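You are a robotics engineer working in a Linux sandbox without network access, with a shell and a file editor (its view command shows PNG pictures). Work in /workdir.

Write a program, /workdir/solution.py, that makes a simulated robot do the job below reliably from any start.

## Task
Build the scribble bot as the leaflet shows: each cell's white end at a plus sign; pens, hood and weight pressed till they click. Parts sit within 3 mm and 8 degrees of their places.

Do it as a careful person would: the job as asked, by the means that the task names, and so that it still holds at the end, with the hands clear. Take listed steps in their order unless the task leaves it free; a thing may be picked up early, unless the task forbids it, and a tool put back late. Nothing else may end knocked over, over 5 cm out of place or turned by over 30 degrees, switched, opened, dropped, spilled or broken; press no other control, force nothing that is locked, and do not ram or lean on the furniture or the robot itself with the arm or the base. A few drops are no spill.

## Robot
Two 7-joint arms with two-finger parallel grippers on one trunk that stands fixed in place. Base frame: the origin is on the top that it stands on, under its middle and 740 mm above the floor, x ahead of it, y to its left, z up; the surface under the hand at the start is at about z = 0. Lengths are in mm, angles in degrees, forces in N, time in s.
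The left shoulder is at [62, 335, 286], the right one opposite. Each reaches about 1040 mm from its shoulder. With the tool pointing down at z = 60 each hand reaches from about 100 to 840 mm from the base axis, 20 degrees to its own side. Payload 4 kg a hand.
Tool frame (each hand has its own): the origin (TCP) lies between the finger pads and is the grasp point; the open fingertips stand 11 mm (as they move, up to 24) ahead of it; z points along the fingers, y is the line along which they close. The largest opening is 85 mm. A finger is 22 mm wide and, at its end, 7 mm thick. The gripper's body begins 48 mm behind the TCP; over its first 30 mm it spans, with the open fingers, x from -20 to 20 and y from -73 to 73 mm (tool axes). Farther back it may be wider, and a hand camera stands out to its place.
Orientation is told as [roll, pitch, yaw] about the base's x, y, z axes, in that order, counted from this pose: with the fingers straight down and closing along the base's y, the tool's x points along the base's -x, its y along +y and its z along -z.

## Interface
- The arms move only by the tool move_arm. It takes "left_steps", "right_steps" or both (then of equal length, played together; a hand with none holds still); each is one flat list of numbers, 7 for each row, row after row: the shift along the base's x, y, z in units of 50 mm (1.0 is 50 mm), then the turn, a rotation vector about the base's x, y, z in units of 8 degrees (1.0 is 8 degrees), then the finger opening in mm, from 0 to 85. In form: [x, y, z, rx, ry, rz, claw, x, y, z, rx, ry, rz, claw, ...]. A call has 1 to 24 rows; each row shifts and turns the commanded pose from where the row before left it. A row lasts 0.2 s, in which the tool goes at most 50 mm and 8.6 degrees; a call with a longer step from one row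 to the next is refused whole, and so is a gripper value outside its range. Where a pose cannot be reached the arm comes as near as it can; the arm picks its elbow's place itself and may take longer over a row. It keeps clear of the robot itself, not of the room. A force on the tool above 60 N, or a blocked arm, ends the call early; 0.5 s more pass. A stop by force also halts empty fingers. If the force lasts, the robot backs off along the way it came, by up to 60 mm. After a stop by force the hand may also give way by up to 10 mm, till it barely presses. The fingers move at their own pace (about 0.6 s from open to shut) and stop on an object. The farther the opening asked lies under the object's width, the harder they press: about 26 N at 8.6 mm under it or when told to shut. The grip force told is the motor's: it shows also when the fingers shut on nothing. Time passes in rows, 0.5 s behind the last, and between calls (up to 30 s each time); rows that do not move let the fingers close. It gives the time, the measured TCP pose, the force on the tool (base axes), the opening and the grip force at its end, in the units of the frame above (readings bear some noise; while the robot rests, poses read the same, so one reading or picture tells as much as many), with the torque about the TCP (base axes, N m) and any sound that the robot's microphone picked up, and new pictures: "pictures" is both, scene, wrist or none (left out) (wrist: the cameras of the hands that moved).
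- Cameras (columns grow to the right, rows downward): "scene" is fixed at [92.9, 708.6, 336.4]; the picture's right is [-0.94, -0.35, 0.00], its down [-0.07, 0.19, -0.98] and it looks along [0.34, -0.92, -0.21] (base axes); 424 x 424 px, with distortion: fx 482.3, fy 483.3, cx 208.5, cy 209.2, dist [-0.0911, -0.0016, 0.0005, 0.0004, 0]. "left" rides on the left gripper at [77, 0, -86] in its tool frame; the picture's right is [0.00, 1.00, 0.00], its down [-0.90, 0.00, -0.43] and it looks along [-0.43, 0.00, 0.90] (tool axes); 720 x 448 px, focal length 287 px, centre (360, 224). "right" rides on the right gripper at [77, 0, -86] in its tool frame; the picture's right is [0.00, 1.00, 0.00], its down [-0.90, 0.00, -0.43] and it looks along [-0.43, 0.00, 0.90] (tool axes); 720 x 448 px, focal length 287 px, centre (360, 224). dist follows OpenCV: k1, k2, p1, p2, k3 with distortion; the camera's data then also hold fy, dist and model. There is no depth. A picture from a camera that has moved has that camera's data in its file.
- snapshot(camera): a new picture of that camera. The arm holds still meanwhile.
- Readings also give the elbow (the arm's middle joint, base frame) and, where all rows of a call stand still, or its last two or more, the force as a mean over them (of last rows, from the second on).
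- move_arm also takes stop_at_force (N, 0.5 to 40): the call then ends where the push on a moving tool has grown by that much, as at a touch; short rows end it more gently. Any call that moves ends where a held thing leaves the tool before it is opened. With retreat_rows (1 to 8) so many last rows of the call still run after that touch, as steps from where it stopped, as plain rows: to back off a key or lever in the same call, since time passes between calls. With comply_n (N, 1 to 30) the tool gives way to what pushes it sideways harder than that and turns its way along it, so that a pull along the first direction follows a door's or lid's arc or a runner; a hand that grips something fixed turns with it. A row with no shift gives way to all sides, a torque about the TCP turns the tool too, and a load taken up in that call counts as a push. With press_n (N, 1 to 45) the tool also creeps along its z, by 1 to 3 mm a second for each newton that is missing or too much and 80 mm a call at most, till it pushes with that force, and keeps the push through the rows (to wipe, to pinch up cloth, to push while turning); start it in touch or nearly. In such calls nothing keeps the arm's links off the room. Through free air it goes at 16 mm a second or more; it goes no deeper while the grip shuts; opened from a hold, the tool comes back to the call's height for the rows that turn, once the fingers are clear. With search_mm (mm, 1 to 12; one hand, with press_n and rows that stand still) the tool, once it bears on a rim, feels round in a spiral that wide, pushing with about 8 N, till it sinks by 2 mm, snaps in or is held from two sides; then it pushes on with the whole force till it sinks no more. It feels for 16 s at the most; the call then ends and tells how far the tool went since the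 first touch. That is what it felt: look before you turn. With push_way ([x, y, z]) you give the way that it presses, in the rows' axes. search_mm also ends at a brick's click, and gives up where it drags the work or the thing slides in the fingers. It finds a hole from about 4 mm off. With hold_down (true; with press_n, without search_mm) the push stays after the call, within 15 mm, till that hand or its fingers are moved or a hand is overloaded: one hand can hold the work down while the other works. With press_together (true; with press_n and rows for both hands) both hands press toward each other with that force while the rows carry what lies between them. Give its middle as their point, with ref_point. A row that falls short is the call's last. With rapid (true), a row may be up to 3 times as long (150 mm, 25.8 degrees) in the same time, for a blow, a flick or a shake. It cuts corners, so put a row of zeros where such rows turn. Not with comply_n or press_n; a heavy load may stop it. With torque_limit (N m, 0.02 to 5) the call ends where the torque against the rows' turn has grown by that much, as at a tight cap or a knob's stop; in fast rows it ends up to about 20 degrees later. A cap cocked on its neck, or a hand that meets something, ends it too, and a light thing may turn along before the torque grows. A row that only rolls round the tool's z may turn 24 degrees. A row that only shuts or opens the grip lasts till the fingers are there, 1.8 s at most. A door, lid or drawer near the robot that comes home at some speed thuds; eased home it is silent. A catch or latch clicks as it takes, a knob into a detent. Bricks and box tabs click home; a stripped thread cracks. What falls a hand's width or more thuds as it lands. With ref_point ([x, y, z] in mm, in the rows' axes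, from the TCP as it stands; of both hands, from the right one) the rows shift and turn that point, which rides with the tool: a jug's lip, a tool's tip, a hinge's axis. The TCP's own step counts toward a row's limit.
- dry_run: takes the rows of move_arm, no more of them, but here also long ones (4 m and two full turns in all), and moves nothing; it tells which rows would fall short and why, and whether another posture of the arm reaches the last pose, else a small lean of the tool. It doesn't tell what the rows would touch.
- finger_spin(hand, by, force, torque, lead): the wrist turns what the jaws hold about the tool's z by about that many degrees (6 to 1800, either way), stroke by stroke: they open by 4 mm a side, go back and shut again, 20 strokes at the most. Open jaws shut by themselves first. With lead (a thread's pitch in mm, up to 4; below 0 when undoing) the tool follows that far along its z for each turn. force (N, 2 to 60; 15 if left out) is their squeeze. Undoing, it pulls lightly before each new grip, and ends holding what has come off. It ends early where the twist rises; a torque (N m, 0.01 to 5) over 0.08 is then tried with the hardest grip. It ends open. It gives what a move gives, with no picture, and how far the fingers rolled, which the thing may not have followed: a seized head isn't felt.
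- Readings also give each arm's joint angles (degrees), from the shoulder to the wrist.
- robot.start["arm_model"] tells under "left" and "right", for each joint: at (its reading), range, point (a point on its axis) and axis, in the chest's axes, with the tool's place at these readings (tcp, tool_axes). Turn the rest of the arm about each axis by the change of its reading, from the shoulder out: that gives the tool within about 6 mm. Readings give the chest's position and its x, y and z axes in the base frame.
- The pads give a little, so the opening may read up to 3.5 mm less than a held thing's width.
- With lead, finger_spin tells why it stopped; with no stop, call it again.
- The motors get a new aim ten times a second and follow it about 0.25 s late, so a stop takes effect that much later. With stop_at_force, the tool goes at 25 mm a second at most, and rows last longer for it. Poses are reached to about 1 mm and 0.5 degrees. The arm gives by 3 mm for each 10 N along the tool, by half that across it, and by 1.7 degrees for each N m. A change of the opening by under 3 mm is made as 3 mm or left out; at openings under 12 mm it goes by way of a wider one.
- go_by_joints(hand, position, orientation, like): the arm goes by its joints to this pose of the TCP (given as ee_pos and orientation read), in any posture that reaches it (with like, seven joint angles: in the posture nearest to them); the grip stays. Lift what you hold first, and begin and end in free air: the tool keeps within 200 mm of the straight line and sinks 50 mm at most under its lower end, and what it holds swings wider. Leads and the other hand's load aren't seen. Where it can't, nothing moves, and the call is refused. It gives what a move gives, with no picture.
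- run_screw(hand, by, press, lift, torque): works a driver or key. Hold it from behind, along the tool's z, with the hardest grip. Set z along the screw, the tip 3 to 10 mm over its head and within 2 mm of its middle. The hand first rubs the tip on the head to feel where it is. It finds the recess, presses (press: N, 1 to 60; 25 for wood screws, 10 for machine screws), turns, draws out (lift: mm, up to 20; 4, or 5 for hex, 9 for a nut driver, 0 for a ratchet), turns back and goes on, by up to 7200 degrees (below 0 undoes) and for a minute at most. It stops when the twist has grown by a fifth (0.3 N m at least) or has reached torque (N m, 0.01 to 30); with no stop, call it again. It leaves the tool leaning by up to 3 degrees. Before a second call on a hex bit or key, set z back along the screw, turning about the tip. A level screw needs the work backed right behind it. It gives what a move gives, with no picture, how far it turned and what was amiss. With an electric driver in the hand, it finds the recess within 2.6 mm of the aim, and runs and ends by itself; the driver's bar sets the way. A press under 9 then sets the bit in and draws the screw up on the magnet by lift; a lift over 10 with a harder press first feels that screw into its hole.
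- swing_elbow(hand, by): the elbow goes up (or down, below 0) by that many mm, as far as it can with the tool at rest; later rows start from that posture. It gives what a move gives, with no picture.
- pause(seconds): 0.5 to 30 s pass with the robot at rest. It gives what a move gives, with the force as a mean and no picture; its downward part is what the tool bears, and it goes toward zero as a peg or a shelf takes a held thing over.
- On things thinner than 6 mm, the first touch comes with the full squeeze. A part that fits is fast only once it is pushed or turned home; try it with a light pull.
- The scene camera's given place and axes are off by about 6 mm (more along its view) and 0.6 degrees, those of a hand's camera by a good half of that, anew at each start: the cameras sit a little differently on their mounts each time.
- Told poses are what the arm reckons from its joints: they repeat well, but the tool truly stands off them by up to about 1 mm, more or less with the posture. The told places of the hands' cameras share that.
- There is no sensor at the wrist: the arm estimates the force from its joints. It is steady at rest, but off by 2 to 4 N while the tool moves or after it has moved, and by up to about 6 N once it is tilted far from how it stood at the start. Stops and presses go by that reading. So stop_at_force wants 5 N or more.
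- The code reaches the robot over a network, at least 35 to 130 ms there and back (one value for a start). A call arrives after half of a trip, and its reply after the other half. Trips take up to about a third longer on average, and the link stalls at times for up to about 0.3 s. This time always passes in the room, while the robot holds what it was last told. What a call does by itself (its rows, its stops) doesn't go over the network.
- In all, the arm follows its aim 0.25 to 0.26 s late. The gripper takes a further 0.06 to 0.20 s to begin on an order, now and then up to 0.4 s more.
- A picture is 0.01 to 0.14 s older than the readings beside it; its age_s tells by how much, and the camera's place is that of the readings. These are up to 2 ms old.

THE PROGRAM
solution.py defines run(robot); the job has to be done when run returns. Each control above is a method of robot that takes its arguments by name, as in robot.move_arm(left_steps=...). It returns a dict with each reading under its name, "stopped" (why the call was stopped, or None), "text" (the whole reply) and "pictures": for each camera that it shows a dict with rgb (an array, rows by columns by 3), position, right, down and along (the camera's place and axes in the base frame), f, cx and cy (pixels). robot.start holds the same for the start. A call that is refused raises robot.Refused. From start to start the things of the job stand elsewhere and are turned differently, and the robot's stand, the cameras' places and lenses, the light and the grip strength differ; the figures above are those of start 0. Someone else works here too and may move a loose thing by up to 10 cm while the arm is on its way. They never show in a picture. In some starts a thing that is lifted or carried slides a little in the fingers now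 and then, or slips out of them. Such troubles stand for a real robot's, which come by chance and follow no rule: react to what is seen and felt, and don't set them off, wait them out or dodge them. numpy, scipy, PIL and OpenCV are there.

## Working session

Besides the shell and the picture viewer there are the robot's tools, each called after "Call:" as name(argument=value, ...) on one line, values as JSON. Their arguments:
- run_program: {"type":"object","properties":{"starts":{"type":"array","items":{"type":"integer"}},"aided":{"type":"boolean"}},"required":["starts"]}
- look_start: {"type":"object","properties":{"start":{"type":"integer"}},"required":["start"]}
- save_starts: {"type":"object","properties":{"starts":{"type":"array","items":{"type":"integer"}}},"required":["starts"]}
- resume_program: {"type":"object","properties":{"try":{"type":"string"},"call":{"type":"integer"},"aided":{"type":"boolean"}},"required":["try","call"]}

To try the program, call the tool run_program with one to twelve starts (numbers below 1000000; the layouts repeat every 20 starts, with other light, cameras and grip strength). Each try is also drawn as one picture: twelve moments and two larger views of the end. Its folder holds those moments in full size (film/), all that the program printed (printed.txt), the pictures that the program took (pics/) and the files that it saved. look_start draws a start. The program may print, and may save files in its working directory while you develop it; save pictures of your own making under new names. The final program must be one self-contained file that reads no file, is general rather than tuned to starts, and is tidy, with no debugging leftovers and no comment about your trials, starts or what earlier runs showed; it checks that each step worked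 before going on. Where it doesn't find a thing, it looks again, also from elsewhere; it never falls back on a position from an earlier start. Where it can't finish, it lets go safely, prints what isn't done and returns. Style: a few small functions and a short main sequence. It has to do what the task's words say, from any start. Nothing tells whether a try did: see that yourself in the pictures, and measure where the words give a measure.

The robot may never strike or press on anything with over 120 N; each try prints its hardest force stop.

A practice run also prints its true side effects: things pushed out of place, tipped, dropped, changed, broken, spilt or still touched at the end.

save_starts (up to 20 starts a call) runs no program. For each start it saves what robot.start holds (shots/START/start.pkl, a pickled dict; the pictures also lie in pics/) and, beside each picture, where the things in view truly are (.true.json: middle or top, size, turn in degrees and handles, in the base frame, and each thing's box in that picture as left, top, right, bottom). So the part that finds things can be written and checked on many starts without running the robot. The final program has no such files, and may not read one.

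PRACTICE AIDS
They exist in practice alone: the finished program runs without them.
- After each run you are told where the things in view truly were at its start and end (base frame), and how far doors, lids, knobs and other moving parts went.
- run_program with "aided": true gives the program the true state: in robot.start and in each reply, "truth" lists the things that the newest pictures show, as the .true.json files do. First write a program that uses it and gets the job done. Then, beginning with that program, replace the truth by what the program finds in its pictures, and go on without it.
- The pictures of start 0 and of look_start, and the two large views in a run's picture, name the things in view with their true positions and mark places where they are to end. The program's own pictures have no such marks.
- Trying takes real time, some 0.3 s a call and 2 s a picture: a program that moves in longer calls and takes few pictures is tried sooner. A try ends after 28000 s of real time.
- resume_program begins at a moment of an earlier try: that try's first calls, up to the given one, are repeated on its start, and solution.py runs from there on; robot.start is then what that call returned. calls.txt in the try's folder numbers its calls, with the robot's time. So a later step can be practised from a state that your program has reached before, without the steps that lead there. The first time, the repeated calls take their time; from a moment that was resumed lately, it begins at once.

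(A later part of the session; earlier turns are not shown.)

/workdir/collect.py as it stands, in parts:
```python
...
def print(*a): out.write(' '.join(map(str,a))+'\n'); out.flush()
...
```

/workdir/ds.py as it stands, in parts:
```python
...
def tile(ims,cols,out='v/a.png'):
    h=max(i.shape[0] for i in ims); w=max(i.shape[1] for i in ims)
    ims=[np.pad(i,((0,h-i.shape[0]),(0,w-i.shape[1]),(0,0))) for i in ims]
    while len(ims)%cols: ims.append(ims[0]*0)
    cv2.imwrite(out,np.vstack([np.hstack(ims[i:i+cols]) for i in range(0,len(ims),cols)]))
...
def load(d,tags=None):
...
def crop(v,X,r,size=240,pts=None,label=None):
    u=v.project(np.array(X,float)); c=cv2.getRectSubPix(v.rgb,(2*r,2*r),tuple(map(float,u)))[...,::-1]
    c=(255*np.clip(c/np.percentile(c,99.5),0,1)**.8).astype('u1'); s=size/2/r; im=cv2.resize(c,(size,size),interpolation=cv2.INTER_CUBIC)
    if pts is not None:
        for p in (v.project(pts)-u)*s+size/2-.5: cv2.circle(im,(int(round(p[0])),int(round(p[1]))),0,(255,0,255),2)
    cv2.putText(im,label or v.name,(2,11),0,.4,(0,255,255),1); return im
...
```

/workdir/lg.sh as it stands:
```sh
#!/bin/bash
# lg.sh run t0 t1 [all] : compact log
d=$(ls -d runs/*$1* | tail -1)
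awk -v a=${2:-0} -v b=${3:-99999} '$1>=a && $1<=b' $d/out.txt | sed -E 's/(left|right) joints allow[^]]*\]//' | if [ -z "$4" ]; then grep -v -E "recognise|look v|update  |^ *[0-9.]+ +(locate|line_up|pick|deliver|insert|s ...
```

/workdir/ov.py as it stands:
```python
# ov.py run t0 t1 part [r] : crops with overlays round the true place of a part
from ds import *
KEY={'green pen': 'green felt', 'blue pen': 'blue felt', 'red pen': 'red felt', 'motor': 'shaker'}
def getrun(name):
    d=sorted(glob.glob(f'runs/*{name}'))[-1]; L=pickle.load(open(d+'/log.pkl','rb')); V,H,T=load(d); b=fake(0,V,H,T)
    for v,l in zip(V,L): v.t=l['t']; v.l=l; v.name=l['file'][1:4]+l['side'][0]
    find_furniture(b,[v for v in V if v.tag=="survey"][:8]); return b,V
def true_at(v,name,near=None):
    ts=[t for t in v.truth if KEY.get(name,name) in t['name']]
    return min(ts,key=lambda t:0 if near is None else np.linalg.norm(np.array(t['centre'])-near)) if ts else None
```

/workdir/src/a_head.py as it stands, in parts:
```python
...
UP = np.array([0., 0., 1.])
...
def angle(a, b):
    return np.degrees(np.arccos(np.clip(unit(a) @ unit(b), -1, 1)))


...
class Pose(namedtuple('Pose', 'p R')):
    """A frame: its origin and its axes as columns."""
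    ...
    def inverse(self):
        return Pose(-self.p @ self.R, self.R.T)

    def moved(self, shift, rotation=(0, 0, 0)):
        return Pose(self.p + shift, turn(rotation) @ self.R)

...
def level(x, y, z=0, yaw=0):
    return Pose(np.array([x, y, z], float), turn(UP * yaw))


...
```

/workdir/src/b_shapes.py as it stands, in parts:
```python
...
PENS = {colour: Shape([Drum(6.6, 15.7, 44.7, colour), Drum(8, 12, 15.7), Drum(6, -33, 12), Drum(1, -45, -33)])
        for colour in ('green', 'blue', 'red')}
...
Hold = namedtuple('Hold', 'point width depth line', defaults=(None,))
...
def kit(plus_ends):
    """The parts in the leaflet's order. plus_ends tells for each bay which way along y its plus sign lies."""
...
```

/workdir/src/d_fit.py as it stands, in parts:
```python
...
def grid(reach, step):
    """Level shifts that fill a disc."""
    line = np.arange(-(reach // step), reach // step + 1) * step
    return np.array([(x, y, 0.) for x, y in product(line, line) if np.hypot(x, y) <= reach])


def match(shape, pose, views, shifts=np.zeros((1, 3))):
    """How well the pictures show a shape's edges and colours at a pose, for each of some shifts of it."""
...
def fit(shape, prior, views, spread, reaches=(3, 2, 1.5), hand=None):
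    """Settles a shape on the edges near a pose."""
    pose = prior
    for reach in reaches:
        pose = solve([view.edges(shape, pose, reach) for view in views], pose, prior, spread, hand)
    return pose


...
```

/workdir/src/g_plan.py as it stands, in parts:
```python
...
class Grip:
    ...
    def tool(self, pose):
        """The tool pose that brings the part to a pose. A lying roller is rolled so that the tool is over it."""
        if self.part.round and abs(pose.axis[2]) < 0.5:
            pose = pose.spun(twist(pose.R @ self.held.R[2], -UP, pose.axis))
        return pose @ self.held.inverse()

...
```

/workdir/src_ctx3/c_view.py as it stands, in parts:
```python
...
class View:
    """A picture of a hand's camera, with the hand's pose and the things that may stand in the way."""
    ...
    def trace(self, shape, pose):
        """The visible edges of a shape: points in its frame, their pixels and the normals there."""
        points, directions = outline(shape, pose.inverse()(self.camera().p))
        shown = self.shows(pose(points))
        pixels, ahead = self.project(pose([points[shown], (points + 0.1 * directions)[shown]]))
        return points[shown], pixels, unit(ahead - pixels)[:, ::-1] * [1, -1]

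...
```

Call:
run_program(starts=[2,7,11,14,16,17], aided=true)

```text
start 2: the program ran to its end; ended at 1458 s after 787 calls; force stops 0; side effects: none; picture: runs/015_start2/film.png
truly, at the start (base frame, mm): round cell middle [420.0, 232.0, 19.0], turned -75.0 degrees; round cell middle [231.0, 190.0, 19.0], turned 121.0 degrees; shaker motor middle [466.0, -119.0, 41.0], turned -151.0 degrees; red felt pen middle [385.0, 265.0, 57.0], turned -90.0 degrees; blue felt pen middle [385.0, 210.0, 57.0], turned -90.0 degrees; green felt pen middle [385.0, 155.0, 57.0], turned -90.0 degrees; motor hood middle [456.0, -267.0, 29.0], turned -68.0 degrees; wobble weight middle [204.0, -33.0, 18.0], turned 44.0 degrees; bot deck middle [330.0, -7.0, 71.0], turned -90.0 degrees; bot leaflet middle [607.0, -4.0, 133.0], turned -93.0 degrees; blue project board middle [330.0, 0.0, 31.0], turned -90.0 degrees; green club t-shirt middle [619.0, 410.0, 35.0], its own corners (two of the hem, then the upper outer ends) [[538.0, 415.0, 2.0], [614.0, 433.0, 1.0], [635.0, 312.0, 1.0], [558.0, 483.0, 3.0]], the middle of its top edge [710.0, 358.0, 2.0], 17% lying open
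truly, at the end (base frame, mm): round cell middle [314.0, 31.0, 69.0], turned -89.0 degrees; round cell middle [346.0, 32.0, 69.0], turned 90.0 degrees; shaker motor middle [331.0, -22.0, 91.0], turned 45.0 degrees; red felt pen middle [282.0, 48.0, 59.0], turned 167.0 degrees; blue felt pen middle [378.0, 48.0, 59.0], turned 139.0 degrees; green felt pen middle [331.0, -62.0, 59.0], turned 149.0 degrees; motor hood middle [331.0, -22.0, 93.0], turned 97.0 degrees; wobble weight middle [331.0, -32.0, 118.0], turned -89.0 degrees; bot deck middle [330.0, -7.0, 71.0], turned -89.0 degrees; blue project board middle [330.0, 0.0, 31.0], turned -90.0 degrees; blue club t-shirt middle [620.0, -412.0, 37.0], its own corners (two of the hem, then the upper outer ends) [[632.0, -479.0, 2.0], [602.0, -435.0, 2.0], [611.0, -302.0, 1.0], [684.0, -426.0, 5.0]], the middle of its top edge [627.0, -375.0, 56.0], 17% lying open; bot leaflet middle [607.0, -4.0, 133.0], turned -93.0 degrees
The scribble bot is built.
t=1458 cpu=73 views=116 ['deliver:cell@432', 'in_seat:blue pen@995', 'deliver:blue pen@1106']

start 7: the program ran to its end; ended at 1349 s after 763 calls; force stops 0; side effects: none; picture: runs/015_start7/film.png
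truly, at the start (base frame, mm): round cell middle [240.0, 317.0, 19.0], turned 131.0 degrees; round cell middle [212.0, 240.0, 19.0], turned -162.0 degrees; shaker motor middle [464.0, -144.0, 41.0], turned 37.0 degrees; red felt pen middle [385.0, 315.0, 57.0], turned -90.0 degrees; blue felt pen middle [385.0, 260.0, 57.0], turned -90.0 degrees; green felt pen middle [385.0, 205.0, 57.0], turned -90.0 degrees; motor hood middle [145.0, -145.0, 20.0], turned -90.0 degrees; wobble weight middle [270.0, -239.0, 18.0], turned -117.0 degrees; bot deck middle [330.0, 43.0, 71.0], turned -90.0 degrees; blue project board middle [330.0, 50.0, 31.0], turned -90.0 degrees; green club t-shirt middle [619.0, 460.0, 35.0], its own corners (two of the hem, then the upper outer ends) [[538.0, 465.0, 2.0], [614.0, 483.0, 1.0], [635.0, 362.0, 1.0], [558.0, 533.0, 3.0]], the middle of its top edge [711.0, 408.0, 2.0], 17% lying open; bot leaflet middle [607.0, 30.0, 133.0], turned -90.0 degrees
truly, at the end (base frame, mm): round cell middle [346.0, 81.0, 69.0], turned 90.0 degrees; round cell middle [314.0, 82.0, 69.0], turned -90.0 degrees; red felt pen middle [282.0, 97.0, 59.0], turned 60.0 degrees; blue felt pen middle [378.0, 98.0, 59.0], turned -132.0 degrees; green felt pen middle [330.0, -12.0, 59.0], turned 17.0 degrees; motor hood middle [330.0, 28.0, 93.0], turned -8.0 degrees; wobble weight middle [330.0, 19.0, 118.0], turned -90.0 degrees; bot deck middle [330.0, 43.0, 71.0], turned -90.0 degrees; blue project board middle [330.0, 50.0, 31.0], turned -90.0 degrees; blue club t-shirt middle [620.0, -362.0, 37.0], its own corners (two of the hem, then the upper outer ends) [[632.0, -430.0, 2.0], [602.0, -385.0, 2.0], [610.0, -252.0, 1.0], [683.0, -376.0, 5.0]], the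 middle of its top edge [627.0, -325.0, 56.0], 17% lying open; bot leaflet middle [607.0, 30.0, 133.0], turned -90.0 degrees
The scribble bot is built.
t=1349 cpu=85 views=107 ['deliver:cell@247', 'refused', 'pick:hood@651', 'refused', 'pick:hood@709', '786:reach', 'carry:hood@786', 'refused', 'carry:hood@790', '794:reach', 'carry:hood@794', '800:reach', 'carry:hood@800', '803:reach']

start 11: the program ran to its end; ended at 821 s after 457 calls; force stops 0; side effects: none; picture: runs/015_start11/film.png
truly, at the start (base frame, mm): round cell middle [229.0, 169.0, 19.0], turned 39.0 degrees; round cell middle [202.0, 68.0, 19.0], turned 58.0 degrees; shaker motor middle [511.0, -176.0, 14.0], turned 101.0 degrees; red felt pen middle [385.0, 265.0, 57.0], turned -90.0 degrees; blue felt pen middle [385.0, 210.0, 57.0], turned -90.0 degrees; green felt pen middle [385.0, 155.0, 57.0], turned -90.0 degrees; motor hood middle [213.0, -31.0, 29.0], turned 134.0 degrees; wobble weight middle [457.0, -253.0, 18.0], turned -32.0 degrees; bot deck middle [330.0, -7.0, 71.0], turned -90.0 degrees; bot leaflet middle [607.0, 61.0, 133.0], turned -87.0 degrees; blue project board middle [330.0, 0.0, 31.0], turned -90.0 degrees; green club t-shirt middle [619.0, 410.0, 35.0], its own corners (two of the hem, then the upper outer ends) [[538.0, 415.0, 2.0], [614.0, 433.0, 1.0], [635.0, 312.0, 1.0], [558.0, 483.0, 3.0]], the middle of its top edge [710.0, 358.0, 2.0], 17% lying open; blue club t-shirt middle [620.0, -412.0, 37.0], its own corners (two of the hem, then the upper outer ends) [[632.0, -479.0, 2.0], [602.0, -435.0, 2.0], [611.0, -302.0, 1.0], [684.0, -426.0, 5.0]], the middle of its top edge [627.0, -375.0, 56.0], 17% lying open
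truly, at the end (base frame, mm): round cell middle [346.0, 32.0, 69.0], turned 90.0 degrees; round cell middle [314.0, 32.0, 69.0], turned -90.0 degrees; shaker motor middle [494.0, -133.0, 14.0], turned 0.0 degrees; red felt pen middle [385.0, 265.0, 57.0], turned -90.0 degrees; blue felt pen middle [385.0, 210.0, 57.0], turned -90.0 degrees; green felt pen middle [385.0, 155.0, 57.0], turned -90.0 degrees; motor hood middle [213.0, -31.0, 29.0], turned 134.0 degrees; wobble weight middle [457.0, -253.0, 18.0], turned -32.0 degrees; bot deck middle [330.0, -7.0, 71.0], turned -90.0 degrees; green club t-shirt middle [619.0, 410.0, 35.0], its own corners (two of the hem, then the upper outer ends) [[538.0, 415.0, 2.0], [614.0, 433.0, 1.0], [635.0, 312.0, 1.0], [558.0, 483.0, 3.0]], the middle of its top edge [710.0, 358.0, 2.0], 17% lying open; blue project board middle [330.0, 0.0, 31.0], turned -90.0 degrees; bot leaflet middle [607.0, 61.0, 133.0], turned -87.0 degrees
Stopped: the motor could not be seated.
Not done: motor, hood, green pen, blue pen, red pen, weight
t=821 cpu=88 views=72 ['428:left the', 'carry:motor@428', 'deliver:motor@431', '433:reach']

start 14: the program ran to its end; ended at 1293 s after 717 calls; force stops 0; side effects: none; picture: runs/015_start14/film.png
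truly, at the start (base frame, mm): round cell middle [373.0, 220.0, 19.0], turned -109.0 degrees; round cell middle [309.0, 197.0, 19.0], turned -86.0 degrees; shaker motor middle [260.0, -186.0, 41.0], turned 62.0 degrees; red felt pen middle [335.0, 215.0, 57.0], turned -90.0 degrees; blue felt pen middle [335.0, 160.0, 57.0], turned -90.0 degrees; green felt pen middle [335.0, 105.0, 57.0], turned -90.0 degrees; motor hood middle [150.0, -267.0, 29.0], turned 82.0 degrees; wobble weight middle [205.0, -2.0, 18.0], turned 119.0 degrees; bot leaflet middle [550.0, -56.0, 133.0], turned -90.0 degrees; bot deck middle [280.0, -57.0, 71.0], turned -90.0 degrees; blue club t-shirt middle [570.0, -462.0, 37.0], its own corners (two of the hem, then the upper outer ends) [[583.0, -529.0, 2.0], [552.0, -485.0, 2.0], [561.0, -352.0, 1.0], [634.0, -476.0, 5.0]], the middle of its top edge [577.0, -425.0, 56.0], 17% lying open; blue project board middle [280.0, -50.0, 31.0], turned -90.0 degrees
truly, at the end (base frame, mm): round cell middle [264.0, -18.0, 69.0], turned -91.0 degrees; round cell middle [297.0, -18.0, 69.0], turned 90.0 degrees; red felt pen middle [232.0, -1.0, 59.0], turned -33.0 degrees; blue felt pen middle [328.0, -2.0, 59.0], turned -165.0 degrees; green felt pen middle [280.0, -112.0, 59.0], turned 133.0 degrees; motor hood middle [280.0, -72.0, 93.0], turned -84.0 degrees; wobble weight middle [280.0, -81.0, 118.0], turned -90.0 degrees; bot deck middle [280.0, -57.0, 71.0], turned -90.0 degrees; blue club t-shirt middle [570.0, -462.0, 37.0], its own corners (two of the hem, then the upper outer ends) [[583.0, -529.0, 2.0], [552.0, -485.0, 2.0], [561.0, -352.0, 1.0], [634.0, -476.0, 5.0]], the middle of its top edge [577.0, -425.0, 56.0], 17% lying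 open; blue project board middle [280.0, -50.0, 31.0], turned -90.0 degrees; bot leaflet middle [550.0, -56.0, 133.0], turned -90.0 degrees
The scribble bot is built.
t=1293 cpu=74 views=101 ['deliver:cell@248', 'deliver:cell@396', 'deliver:weight@1146']

start 16: the program ran to its end; ended at 1421 s after 736 calls; force stops 0; side effects: none; picture: runs/015_start16/film.png
truly, at the start (base frame, mm): round cell middle [225.0, 305.0, 19.0], turned -90.0 degrees; round cell middle [162.0, 289.0, 19.0], turned -125.0 degrees; shaker motor middle [269.0, 162.0, 41.0], turned 77.0 degrees; red felt pen middle [335.0, 315.0, 57.0], turned -90.0 degrees; blue felt pen middle [335.0, 260.0, 57.0], turned -90.0 degrees; green felt pen middle [335.0, 205.0, 57.0], turned -90.0 degrees; motor hood middle [364.0, -286.0, 23.0], turned -53.0 degrees; wobble weight middle [195.0, 28.0, 18.0], turned 120.0 degrees; green club t-shirt middle [569.0, 460.0, 35.0], its own corners (two of the hem, then the upper outer ends) [[488.0, 465.0, 2.0], [564.0, 483.0, 1.0], [585.0, 362.0, 1.0], [508.0, 533.0, 3.0]], the middle of its top edge [661.0, 408.0, 2.0], 17% lying open; bot deck middle [280.0, 43.0, 71.0], turned -90.0 degrees; bot leaflet middle [555.0, 83.0, 133.0], turned -93.0 degrees; blue project board middle [280.0, 50.0, 31.0], turned -90.0 degrees
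truly, at the end (base frame, mm): round cell middle [264.0, 82.0, 69.0], turned -91.0 degrees; round cell middle [296.0, 81.0, 69.0], turned 90.0 degrees; red felt pen middle [232.0, 98.0, 59.0], turned 105.0 degrees; blue felt pen middle [328.0, 98.0, 59.0], turned 103.0 degrees; green felt pen middle [279.0, -12.0, 59.0], turned 90.0 degrees; motor hood middle [280.0, 28.0, 93.0], turned -127.0 degrees; wobble weight middle [279.0, 19.0, 118.0], turned -89.0 degrees; bot deck middle [280.0, 43.0, 71.0], turned -90.0 degrees; green club t-shirt middle [569.0, 460.0, 35.0], its own corners (two of the hem, then the upper outer ends) [[488.0, 465.0, 2.0], [564.0, 483.0, 1.0], [585.0, 362.0, 1.0], [508.0, 533.0, 3.0]], the middle of its top edge [661.0, 408.0, 2.0], 17% lying open; blue project board middle [280.0, 50.0, 31.0], turned -90.0 degrees; bot leaflet middle [555.0, 83.0, 133.0], turned -93.0 degrees
The scribble bot is built.
t=1421 cpu=83 views=108 ['deliver:cell@268', 'deliver:cell@456', 'pick:weight@1158', 'deliver:weight@1298']

start 17: the program ran to its end; ended at 1197 s after 666 calls; force stops 0; side effects: none; picture: runs/015_start17/film.png
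truly, at the start (base frame, mm): round cell middle [196.0, 214.0, 19.0], turned 111.0 degrees; round cell middle [187.0, 131.0, 19.0], turned 178.0 degrees; shaker motor middle [382.0, 53.0, 41.0], turned 42.0 degrees; red felt pen middle [335.0, 215.0, 57.0], turned -90.0 degrees; blue felt pen middle [335.0, 160.0, 57.0], turned -90.0 degrees; green felt pen middle [335.0, 105.0, 57.0], turned -90.0 degrees; motor hood middle [185.0, -222.0, 29.0], turned 18.0 degrees; wobble weight middle [446.0, -298.0, 7.0], turned 93.0 degrees; bot leaflet middle [550.0, -50.0, 133.0], turned -90.0 degrees; bot deck middle [280.0, -57.0, 71.0], turned -90.0 degrees; green club t-shirt middle [569.0, 360.0, 35.0], its own corners (two of the hem, then the upper outer ends) [[488.0, 365.0, 2.0], [564.0, 383.0, 1.0], [585.0, 262.0, 1.0], [508.0, 433.0, 3.0]], the middle of its top edge [661.0, 308.0, 2.0], 17% lying open; blue project board middle [280.0, -50.0, 31.0], turned -90.0 degrees
truly, at the end (base frame, mm): round cell middle [296.0, -18.0, 69.0], turned 90.0 degrees; round cell middle [264.0, -19.0, 69.0], turned -90.0 degrees; shaker motor middle [280.0, -72.0, 91.0], turned -56.0 degrees; red felt pen middle [232.0, -2.0, 59.0], turned 60.0 degrees; blue felt pen middle [328.0, -2.0, 59.0], turned -149.0 degrees; green felt pen middle [280.0, -112.0, 59.0], turned 151.0 degrees; motor hood middle [280.0, -72.0, 93.0], turned -116.0 degrees; wobble weight middle [280.0, -81.0, 118.0], turned -90.0 degrees; bot deck middle [280.0, -57.0, 71.0], turned -90.0 degrees; green club t-shirt middle [569.0, 360.0, 35.0], its own corners (two of the hem, then the upper outer ends) [[488.0, 365.0, 2.0], [564.0, 383.0, 1.0], [585.0, 262.0, 1.0], [508.0, 433.0, 3.0]], the middle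 of its top edge [661.0, 308.0, 2.0], 17% lying open; blue project board middle [280.0, -50.0, 31.0], turned -90.0 degrees; bot leaflet middle [550.0, -50.0, 133.0], turned -90.0 degrees
The scribble bot is built.
t=1197 cpu=77 views=95 ['deliver:weight@993', 'deliver:weight@1070']
```

```bash
cd /workdir; ./lg.sh 015_start11 400 520 | cut -c1-220 | head -24; echo; ./lg.sh 015_start2 925 1110 | cut -c1-200 | head -30
```

```text
 400.9 update -> True motor <[506. -176. 13.8] ax[98 19 0] hx101> TRUTH[511.0, -176.0, 14.0] yaw101.0 tilt90 err[-0.7 0.8 -0.2] 
 400.9 plan -> [G(left motor w27.6 held<[-2.7 -0. 13.3] ax[97 0 26] hx-90>) Goal(board 147 <[279.7 -219.5 25.8] ax[50 -87 0] hx30>)] 
 422.4 lastlook <[506.7 -176.1 13.8] ax[98 20 0] hx101> d [-0.2 -0.1 0. ] 0.68
 425.4 #233 m l [506.1 -176.1 26.8] F [2.8 -1.4 -1.3] w 36.80 stop_at_force: 8 
 426.6 pick -> True 
 428.2 #236 m l [500.5 -177.4 76.6] F [3.3 -0.7 -1.6] w 0.00 stopped in row 1 (left hand): the held thing left the tool; the commanded pose is now the measured one
 428.2 carry -> False 
 431.0 deliver -> False 
 432.8 #239 m l [499.9 -176.8 359.9] F [0.9 -1.4 -0.7] w 36.80 left hand out of reach, approached as far as the arm can: row 3 (row 3: joint 4 at its end (1 is at the shoulder); short by 20.0 mm and 0.0 degrees
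 466.1 update -> True motor <[493.6 -136.1 13.8] ax[-1 100 0] hx-179> TRUTH[494.0, -133.0, 14.0] yaw0.0 tilt90 err[-0.4 1.3 -0.2] 
 493.2 update -> True motor <[493.8 -136. 13.8] ax[0 100 0] hx-180> TRUTH[494.0, -133.0, 14.0] yaw0.0 tilt90 err[-0.2 1.4 -0.2] 
 493.2 plan -> [None None] 

 927.5 #493 m l [384.8 211.4 102.2] F [-0.9 -1. 3.3] w 22.70 stop_at_force: 8 
 928.7 pick -> True 
 935.1 carry -> True 
 937.1 measure_held  <[-0.8 -0.2 45.3] ax[0 0 -100] hx151> m0.63 TRUTH[378.0, 49.0, 154.0] yaw107.0 tilt0 err[0.1 0.2 -0. ] 
 937.1 measure_deck  <[330.5 -0. 0. ] ax[0 0 100] hx0> yaw0.4 m0.51 
 939.2 measure_held  <[-16.5 0.1 54.6] ax[51 -1 -86] hx147> m0.79 TRUTH[377.0, 49.0, 131.0] yaw107.0 tilt1 err[-13.2 7.2 -9.1] 
 939.2 measure_deck  <[330.6 -0.2 0. ] ax[0 0 100] hx1> yaw0.8 m0.47 
 944.9 #504 m l [367.1 54.1 118.9] F [-0.4 -2.3 0.7] w 13.60 stop_at_force: 6 TOUCH
 946.4 #505 m l [368.3 53.8 115.1] F [2.2 -1.6 4.3] w 13.60 press_n: 8 
 946.4 insert -> True 
 950.9 deliver -> True 
 975.3 shown_in_seat -> False blue pen d[0.4 -0.5 -0.2] rot[-0.1 0.1 0. ] m0.26 TRUTH[452.0, 38.0, 20.0] yaw97.0 tilt87 err[-73.6 10.4 38.8] 
 994.7 shown_in_seat -> False blue pen d[-0.6 0.6 -0.1] rot[0.9 1.8 -0. ] m0.20 TRUTH[452.0, 38.0, 20.0] yaw97.0 tilt87 err[-74.6 11.5 38.9] 
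 994.7 in_seat -> False 
1040.8 update -> True blue pen <[455.7 39. 20. ] ax[100 3 0] hx92> TRUTH[452.0, 38.0, 20.0] yaw97.0 tilt87 err[3.7 1. -0. ] 
1071.6 update -> True blue pen <[452.4 38.1 20. ] ax[100 8 0] hx95> TRUTH[452.0, 38.0, 20.0] yaw97.0 tilt87 err[0.4 0.1 -0. ] 
1071.6 plan -> [G(left blue pen w13.5 held<[32. -0. 17.5] ax[-100 0 0] hx90>) Goal(board 181 <[280.5 -218.6 20. ] ax[0 -100 0] hx-0>)] 
1082.8 lastlook <[455.1 38.3 20. ] ax[100 8 0] hx95> d [0.7 0.2 0. ] 0.68
1086.0 #575 m l [487.1 41.5 37.5] F [1. -0.3 1.3] w 22.40 stop_at_force: 8 
1087.4 pick -> True 
1096.7 carry -> True 
1098.7 measure_held  <[31.6 -0.1 17.1] ax[-100 1 6] hx90> m0.75 TRUTH[279.0, -216.0, 55.0] yaw2.0 tilt88 err[0.6 -3.4 0.2] 
1100.9 measure_held  <[31.5 -0.2 17. ] ax[-100 1 7] hx90> m0.75 TRUTH[280.0, -216.0, 32.0] yaw4.0 tilt85 err[-0.2 -3.1 0.3] 
1102.7 #586 m l [279.8 -248.7 40.1] F [-0.1 -1.6 2.9] w 13.60 stop_at_force: 6 TOUCH
1102.7 set_down -> True 
1106.1 deliver -> False 
```

```bash
cd /workdir && ./lg.sh 015_start7 630 880 | cut -c1-250 | grep -v measure_ | head -40; echo; ./lg.sh 015_start16 1130 1160 | cut -c1-200 | head
```

```text
 640.1 update -> True hood <[144.6 -144.6 20.3] ax[-100 1 0] hx-91> TRUTH[145.0, -145.0, 20.0] yaw-90.0 tilt90 err[-0.4 0.4 0.3] 
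 640.1 plan -> [G(left hood w40.6 held<[2.8 0. 15.4] ax[-71 0 -71] hx93>) Goal(board 1 <[259.8 -74.2 28.5] ax[0 0 100] hx120>)] 
 650.8 REFUSED go_by_joints it found no way there; nothing moved
 650.8 pick -> False 
 698.2 update -> True hood <[144.4 -144.7 20.3] ax[-100 1 0] hx-91> TRUTH[145.0, -145.0, 20.0] yaw-90.0 tilt90 err[-0.6 0.3 0.3] 
 698.2 plan -> [G(left hood w40.6 held<[2.8 -0. 15.4] ax[-71 0 -71] hx87>) Goal(board 1 <[259.8 -74.2 28.5] ax[0 0 100] hx120>)] 
 709.3 REFUSED go_by_joints it found no way there; nothing moved
 709.3 pick -> False 
 748.1 update -> True hood <[144.5 -144.8 20.3] ax[-100 1 0] hx-91> TRUTH[145.0, -145.0, 20.0] yaw-90.0 tilt90 err[-0.5 0.2 0.3] 
 748.1 plan -> [G(left hood w40.6 held<[-2.8 -0. 15.4] ax[71 0 -71] hx-93>) Goal(board 1 <[259.8 -74.2 28.5] ax[0 0 100] hx150>)] 
 769.3 lastlook <[144.6 -144.4 20.3] ax[-100 0 0] hx-90> d [0.1 0.5 0. ] 0.74
 772.2 #429 m l [131.6 -144.7 29.5] F [0.5 1.2 0.2] w 49.30 stop_at_force: 8 
 773.3 pick -> True 
 786.5 #433 m l [251.3 -84.7 90.7] F [2.6 -1. 0.4] w 39.40 left hand out of reach, approached as far as the arm can: row 17 (row 17: the arm would meet the other arm; short by 4.0 mm and 6.0 degrees)
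 786.5 carry -> False 
 786.5 plan -> [G(left hood w40.6 held<[-2.8 0.3 15.7] ax[71 0 -71] hx-93>) Goal(board 5 <[271.8 -130.2 28.5] ax[0 0 100] hx-90>)] 
 790.1 REFUSED go_by_joints it found no way there; nothing moved
 790.1 carry -> False 
 790.1 plan -> [G(left hood w40.6 held<[-2.8 0.3 15.7] ax[71 0 -71] hx-93>) Goal(board 6 <[259.8 -74.2 28.5] ax[0 0 100] hx150>)] 
 794.2 #436 m l [251.8 -84.6 103.4] F [0.4 0.6 0.3] w 39.40 left hand out of reach, approached as far as the arm can: row 7 (row 7: the arm would meet the other arm; short by 12.0 mm and 0.0 degrees)
 794.2 carry -> False 
 794.2 plan -> [G(left hood w40.6 held<[-2.8 0.3 15.7] ax[71 0 -71] hx-93>) Goal(board 6 <[259.8 -74.2 28.5] ax[0 0 100] hx120>)] 
 799.5 #438 m l [251.4 -84.2 67.9] F [1.1 0.6 0.2] w 39.40 left hand out of reach, approached as far as the arm can: row 1 (row 1: the arm would meet the other arm; short by 2.0 mm and 6.0 degrees)
 799.5 carry -> False 
 799.5 plan -> [G(left hood w40.6 held<[-2.8 0.3 15.7] ax[71 0 -71] hx-93>) Goal(board 6 <[259.8 -74.2 28.5] ax[0 0 100] hx150>)] 
 803.1 #440 m l [251.3 -84.2 67.9] F [1. 0.6 0.3] w 39.40 left hand out of reach, approached as far as the arm can: row 1 (row 1: the arm would meet the other arm; short by 4.0 mm and 6.0 degrees)
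 803.1 carry -> False 
 803.1 plan -> [G(left hood w40.6 held<[-2.8 0.3 15.7] ax[71 0 -71] hx-93>) Goal(board 6 <[259.8 -74.2 28.5] ax[0 0 100] hx150>)] 
 807.2 #441 m l [251.7 -84.4 43.4] F [1.3 0.3 2. ] w 39.40 stop_at_force: 6 TOUCH
 810.3 deliver -> False 
 856.7 update -> True hood <[256.8 -78.2 28.5] ax[0 0 100] hx-17> TRUTH[257.0, -78.0, 29.0] yaw65.0 tilt0 err[-0.2 -0.2 -0.5] 
 856.7 plan -> [G(right hood w40.6 held<[0. -0. 16.6] ax[0 0 -100] hx-148>) Goal(seat 0 <[329.4 27.9 92.5] ax[0 0 100] hx-90>)] 
 868.5 lastlook <[257.1 -78.2 28.5] ax[0 0 100] hx-17> d [0.3 0.1 0. ] 1.02
 871.4 #472 m r [257.1 -78.2 45.1] F [2.3 -0.1 0. ] w 50.00 stop_at_force: 8 
 872.4 pick -> True 
 877.0 carry -> True 

1140.5 update -> True weight <[195.8 27.5 18. ] ax[0 0 100] hx119> TRUTH[195.0, 28.0, 18.0] yaw120.0 tilt0 err[0.8 -0.5 0. ] 
1140.5 plan -> [G(left weight w13.5 held<[-2. 0. 21.4] ax[0 0 -100] hx180>) Goal(seat 0 <[279.8 18.3 118. ] ax[0 0 100] hx-90>)] 
1154.0 lastlook <[195.4 27.4 18. ] ax[0 0 100] hx119> d [0.6 -0. 0. ] 0.95
1157.2 #598 m l [196.2 25.9 39.1] F [-0.3 0.9 2.1] w 22.70 stop_at_force: 8 
1158.5 pick -> False 
```

```bash
cd /workdir && ./lg.sh 015_start16 1157 1300 all | grep -E "#59[89]|#600|plan|pick ->|update ->|held  " | cut -c1-200 | head -14; cat > t21.py <<'EOF'
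from ov import *
b,V=getrun('015_start2'); ims=[]; S=PENS['blue']
for v in V:
    if 936<v.t<940:
        h=v.tool@Pose(*v.l['held']); p=v.tool@Pose(*v.l['prior']); c=p([0,0,20])
        ims+= [crop(v,c,80,300),crop(v,c,80,300,h(v.trace(S,h)[0]))]
b,V=getrun('015_start11')
for v in V:
    if 470<v.t<494: ims.append(crop(v,[494,-136,14],130,300))
b,V=getrun('015_start16')
ims+=[crop(v,[195,28,18],100,300) for v in V if 1150<v.t<1156]
tile(ims[:8],4)
EOF
python3 t21.py
```

```text
1157.2 #598 m l [196.2 25.9 39.1] F [-0.3 0.9 2.1] w 22.70 stop_at_force: 8 
1158.5 #599 m l [196.2 25.9 39.1] F [-0.3 0.9 2.1] w 0.00 
1158.5 pick -> False 
1159.7 #600 m l [196.2 25.9 39. ] F [-0.3 0.9 2. ] w 22.70 
1195.1 update -> True weight <[180. 87. 18.] ax[0 0 100] hx119> TRUTH[179.0, 87.0, 18.0] yaw120.0 tilt0 err[1. 0. 0.] 
1252.8 update -> True weight <[179.7 86.8 18. ] ax[0 0 100] hx119> TRUTH[179.0, 87.0, 18.0] yaw120.0 tilt0 err[0.7 -0.2 0. ] 
1252.8 plan -> [G(right weight w31.5 held<[-0. -0.3 19.1] ax[0 0 -100] hx90>) Goal(board 6 <[190. -1.7 18. ] ax[0 0 100] hx-30>)] 
1284.6 pick -> True 
1292.3 measure_held  <[-0.9 -0.3 19.5] ax[-1 0 -100] hx89> m0.85 TRUTH[190.0, -2.0, 53.0] yaw-29.0 tilt0 err[-0.3 -0.3 -0.4] 
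1294.4 measure_held  <[-1. -0.3 19.6] ax[-1 0 -100] hx89> m0.89 TRUTH[191.0, -1.0, 31.0] yaw-31.0 tilt1 err[-1.2 0. -0.7] 
```

View /workdir/v/a.png

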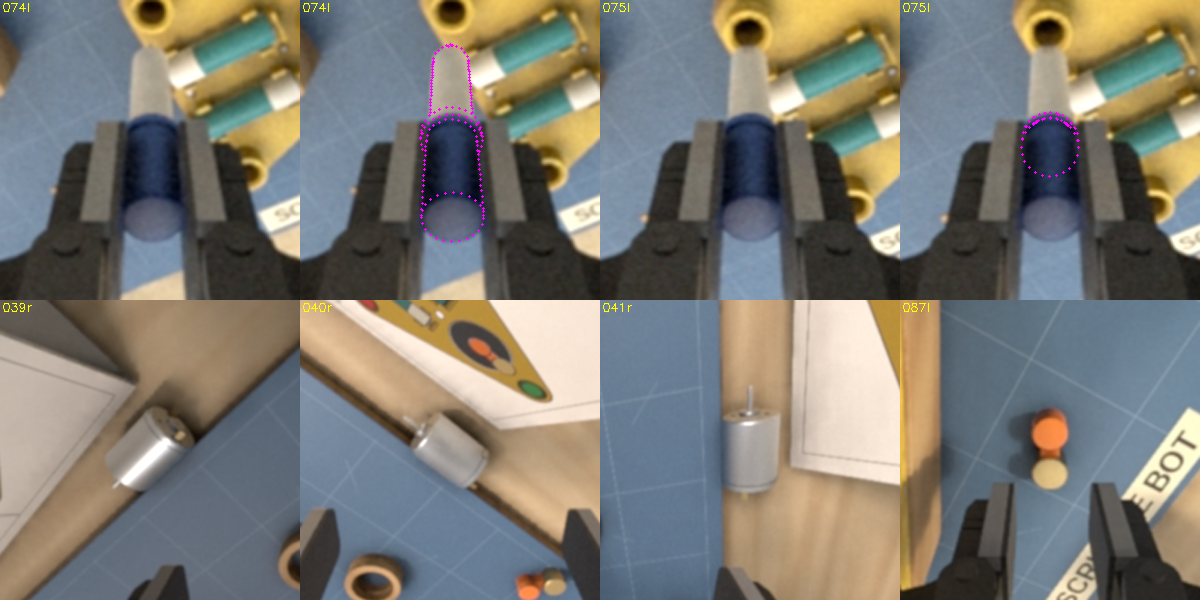

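```bash
cd /workdir && cat > inh.py <<'EOF'
# in-hand statistics: prior and estimate against the truth
from ds import *
KEY={'green pen': 'green felt', 'blue pen': 'blue felt', 'red pen': 'red felt', 'motor': 'shaker'}
E={}
for d in sorted(sum([glob.glob(f'runs/{a}*') for a in sys.argv[1:]],[])):
    if not os.path.exists(d+'/log.pkl') or d.endswith('014_start7'): continue
    for l in pickle.load(open(d+'/log.pkl','rb')):
        if 'prior' not in l: continue
        tool=Pose(*l['pose']); ts=[t for t in l['truth'] if KEY.get(l['part'],l['part']) in t['name']]
        if not ts: continue
        o=[]
        for k in('prior','held'):
            p=tool@Pose(*l[k]); c=p.p+(p.axis*4.4 if l['part']=='motor' else 0); t=min(ts,key=lambda t:np.linalg.norm(c-t['centre']))
            tilt=angle(p.axis,UP); tilt=abs(90-tilt) if l['part']=='cell' else tilt
            o.append(np.r_[(c-t['centre'])@tool.R,tilt-t['tilt']])
        E.setdefault(l['part'].split()[-1],[]).append(np.r_[o[0],o[1]])
        if max(np.linalg.norm(x[:3]) for x in o)>2.6 or max(abs(x[3]) for x in o)>5: print(d[5:],l['file'][:4],int(l['t']),l['part'],o[0].round(1),o[1].round(1))
for k,e in E.items(): e=np.array(e); print(k,len(e),'median',np.median(e,0).round(1),'mad',(1.5*np.median(abs(e-np.median(e,0)),0)).round(1))
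EOF
python3 inh.py 014 015
```

```text
014_start2 v050 649 cell [-1.3 -0.2  0.5  0.2] [-14.9  -0.5  -2.   33.1]
014_start2 v051 652 cell [-13.7  -0.4  -0.9 -11.3] [ -1.1  -0.3  -5.7 -11.8]
014_start2 v075 934 cell [  -0.8    0.1    0.2 -124.9] [  -0.3    0.3    0.1 -123.3]
014_start2 v076 937 cell [  -1.1    0.2   -0.4 -124.9] [  -1.     0.2   -0.4 -124.9]
014_start2 v081 1003 cell [  -1.3   -0.2    0.2 -124.9] [  -1.4   -0.3    0.1 -122.8]
014_start2 v082 1006 cell [  -1.7    0.2   -0.1 -124.8] [  -1.6    0.3   -0.2 -124.6]
014_start2 v087 1071 cell [  -1.3   -0.8    0.4 -125.8] [  -1.    -0.9    0.4 -123.9]
014_start2 v088 1073 cell [  -0.7   -0.3    0.4 -126. ] [  -0.7   -0.3    0.4 -125.9]
015_start14 v020 241 cell [ -0.1  -0.9  -0.7 -98.9] [ -0.9   0.2  -0.4 -98.7]
015_start14 v021 243 cell [ -0.6   0.1   0.1 -99. ] [ -0.8   0.1   0.4 -98.7]
015_start14 v026 303 cell [   0.2   -0.8   -0.2 -113. ] [   0.3   -0.7   -0.2 -111. ]
015_start14 v027 305 cell [  -0.    -0.4    0.3 -112.9] [  -0.1   -0.5    0.3 -112.9]
015_start14 v034 390 cell [  0.3   1.1  -0.6 -14.9] [ -0.7   0.    0.7 -14.6]
015_start14 v035 392 cell [ -0.9  -0.2   1.2 -15. ] [ -1.4  -0.1   2.  -14.7]
015_start14 v040 472 cell [ -0.3  -0.4   0.9 -16.9] [ -1.   -1.2   1.4 -15.7]
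015_start14 v041 474 cell [ -0.2  -0.8   1.1 -16.9] [ -0.2  -0.7   1.2 -16.9]
015_start16 v020 261 cell [ -0.6   0.1   0.9 -29.9] [ -1.3  -1.1   1.2 -29.7]
015_start16 v021 263 cell [ -1.   -0.1   0.8 -29.8] [ -1.6   0.    1.6 -29.9]
015_start16 v026 342 cell [  1.2  -0.8   0.6 -24.9] [  0.5  -0.4   0.8 -24.1]
015_start16 v027 344 cell [ -0.    0.5   0.7 -24.7] [ -0.8   0.5   1.3 -23.9]
015_start2 v036 425 cell [ -0.3  -0.7   0.4 -13.9] [ -0.7   0.5   1.5 -13.7]
015_start2 v037 427 cell [ -1.    0.3   1.  -13.9] [ -1.3   0.2   1.6 -13.7]
015_start2 v042 502 cell [  0.5   0.5   0.  -16.9] [ -0.7   0.4   0.7 -15. ]
015_start2 v043 505 cell [ -0.6   0.7   0.7 -16.9] [ -0.9   0.7   1.  -16.4]
015_start2 v075 939 blue pen [ 0.6 -0.4 -0.3 -0.6] [-15.1  -0.1   9.   29.1]
015_start2 v087 1098 blue pen [-2.9  0.4  0.   2. ] [-3.4  0.5 -0.2  5.4]
015_start2 v088 1100 blue pen [-3.  -0.2 -0.   5.3] [-3.1 -0.2 -0.2  5.9]
015_start7 v020 239 cell [ 0.3 -0.1 -0.1 -0.9] [-2.5  0.1 -3.2  6.4]
015_start7 v021 241 cell [-1.8 -0.  -3.5 -8. ] [-1.9  0.  -3.3 -7.7]
cell 86 median [-0.6  0.1  0.3 -1.9 -0.7  0.   0.5 -1.7] mad [1.  0.5 0.5 1.6 0.6 0.5 0.9 3.3]
motor 12 median [ 0.  -0.4  0.   0.1 -0.1 -0.5  0.   0.2] mad [0.5 0.4 0.2 0.2 0.7 0.5 0.2 0.2]
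hood 12 median [-0.3 -0.2  0.1  0.   0.1 -0.2 -0.7  0.1] mad [0.6 0.3 0.7 0.3 0.7 0.3 0.2 0.6]
pen 40 median [-0.1 -0.2  0.1  0.1 -0.1 -0.1 -0.1  0.2] mad [0.6 0.6 0.2 0.2 0.4 0.5 0.3 0.4]
weight 22 median [-0.4  0.   0.  -0.3 -0.6 -0.1  0.2  0.1] mad [0.5 0.6 0.3 0.7 0.3 0.5 0.4 1. ]
```

```bash
cd /workdir && cat > t25.py <<'EOF'
from ov import *
import pickle
P={p.name:p for p in kit((1,-1))}
S=[]
for r in ('013_start1','014_start2','014_start10','015_start2','015_start7','015_start11','015_start14','015_start16','015_start17'):
    d='runs/'+r; L=pickle.load(open(d+'/log.pkl','rb')); H={}
    for i,l in enumerate(L):
        if 'prior' in l and 'prior' not in L[i-1] and not (r[:3]=='013' and 690<l['t']<730):
            for m in (l,L[i+1]):
                if 'prior' not in m: continue
                h=types.SimpleNamespace(side=m['side'],mount=Pose(*m['mount']),lens=m['lens'],board_tone=m['tone'],pose=level(0,0),width=m['width'])
                S.append((r+m['file'][:4],P[l['part']],Hold(*l['hold']),Pose(*l['prior']),View(h,dict(m['pic'],rgb=cv2.imread(d+'/'+m['file'])[...,::-1]))))
S=[s for k,s in enumerate(S) if s[1].name!='cell' or k%3==0 or s[0] in('014_start2v050','015_start7v020')]
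def est(shape,point,held,view,a,b,c):
    held = held.moved([0, -held(point)[1], 0]); pivot = Pose(held(point), np.eye(3))
    shifts = grid(12, 1)[:, [0, 2, 1]]; sw=np.arange(-32,33,4)
    swung = [pivot.moved(0, (0, by, 0)) @ pivot.inverse() @ held for by in sw]
    sc=np.array([match(shape,p,[view],shifts) for p in swung]); out=[]
    stay=fit(shape, held, [view], (1.5, 0.3, 0.5, 0.5, 2, 3)); m0=match(shape,stay,[view])[0]
    for a,b,c in PAR:
        pen=a*abs(sw)[:,None]+b*np.linalg.norm(shifts,axis=1); i,j=np.unravel_index((sc-pen).argmax(),sc.shape)
        slid=fit(shape,swung[i].moved(shifts[j]),[view],(1.5,.3,1,.5,3,3))
        out.append(slid if match(shape,slid,[view])[0]-pen[i,j]>m0+c else stay)
    return stay,out
PAR=[(0,0,.1),(.003,.008,.05),(.005,.012,.04),(.003,.008,.1),(.002,.015,.03)]
R={}
for name,part,hold,prior,v in S:
    pt=np.array(hold.point,float); ref=None; key=pt if part.name[-3:]!='pen' else np.array([0,0,-45.])
    for lab,dx,dz,by in (('none',0,0,0),('z3',0,-3,0),('z6',0,-6,0),('x3',3,0,0),('sw8',0,0,8),('sw20',0,0,-20)):
        pv=Pose(prior(pt),np.eye(3)); p=(pv.moved(0,(0,by,0))@pv.inverse()@prior).moved([dx,0,dz])
        stay,out=est(part.shape,pt,p,v,0,0,0)
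        if ref is None: ref=stay
        R.setdefault((lab,part.name.split()[-1]),[]).append([np.linalg.norm(o(key)-ref(key))>(2.5 if key is not pt else 1.8) or angle(o.axis,ref.axis)>5 for o in out])
for lab in('none','z3','z6','x3','sw8','sw20'):
    print(lab,' '.join(f"{k[1]}({len(e)}){np.sum(e,0)}" for k,e in R.items() if k[0]==lab))
EOF
time python3 t25.py
```

```text
none cell(24)[1 0 0 0 1] motor(12)[0 0 0 0 0] hood(12)[0 0 0 0 0] pen(40)[1 0 0 0 0] weight(22)[0 0 0 0 1]
z3 cell(24)[16 14 12 14 13] motor(12)[10  3  3 10  3] hood(12)[1 1 1 1 1] pen(40)[34 14 14 36 12] weight(22)[21 20 20 21 20]
z6 cell(24)[11  9 10  9 11] motor(12)[8 3 1 3 3] hood(12)[0 0 0 0 0] pen(40)[21 19 19 29 21] weight(22)[5 3 1 3 5]
x3 cell(24)[11  7  5  7  5] motor(12)[7 0 0 0 0] hood(12)[0 0 0 0 0] pen(40)[13  8  9 11  8] weight(22)[6 3 2 3 2]
sw8 cell(24)[3 2 2 2 1] motor(12)[3 1 2 2 0] hood(12)[0 0 0 0 0] pen(40)[15  7  8 19  8] weight(22)[7 5 5 8 4]
sw20 cell(24)[4 2 1 4 1] motor(12)[8 4 4 4 0] hood(12)[0 0 0 0 0] pen(40)[15 11 11 11  9] weight(22)[11 11 13 17  7]
real	1m21.571s
user	1m20.594s
sys	0m1.124s
```

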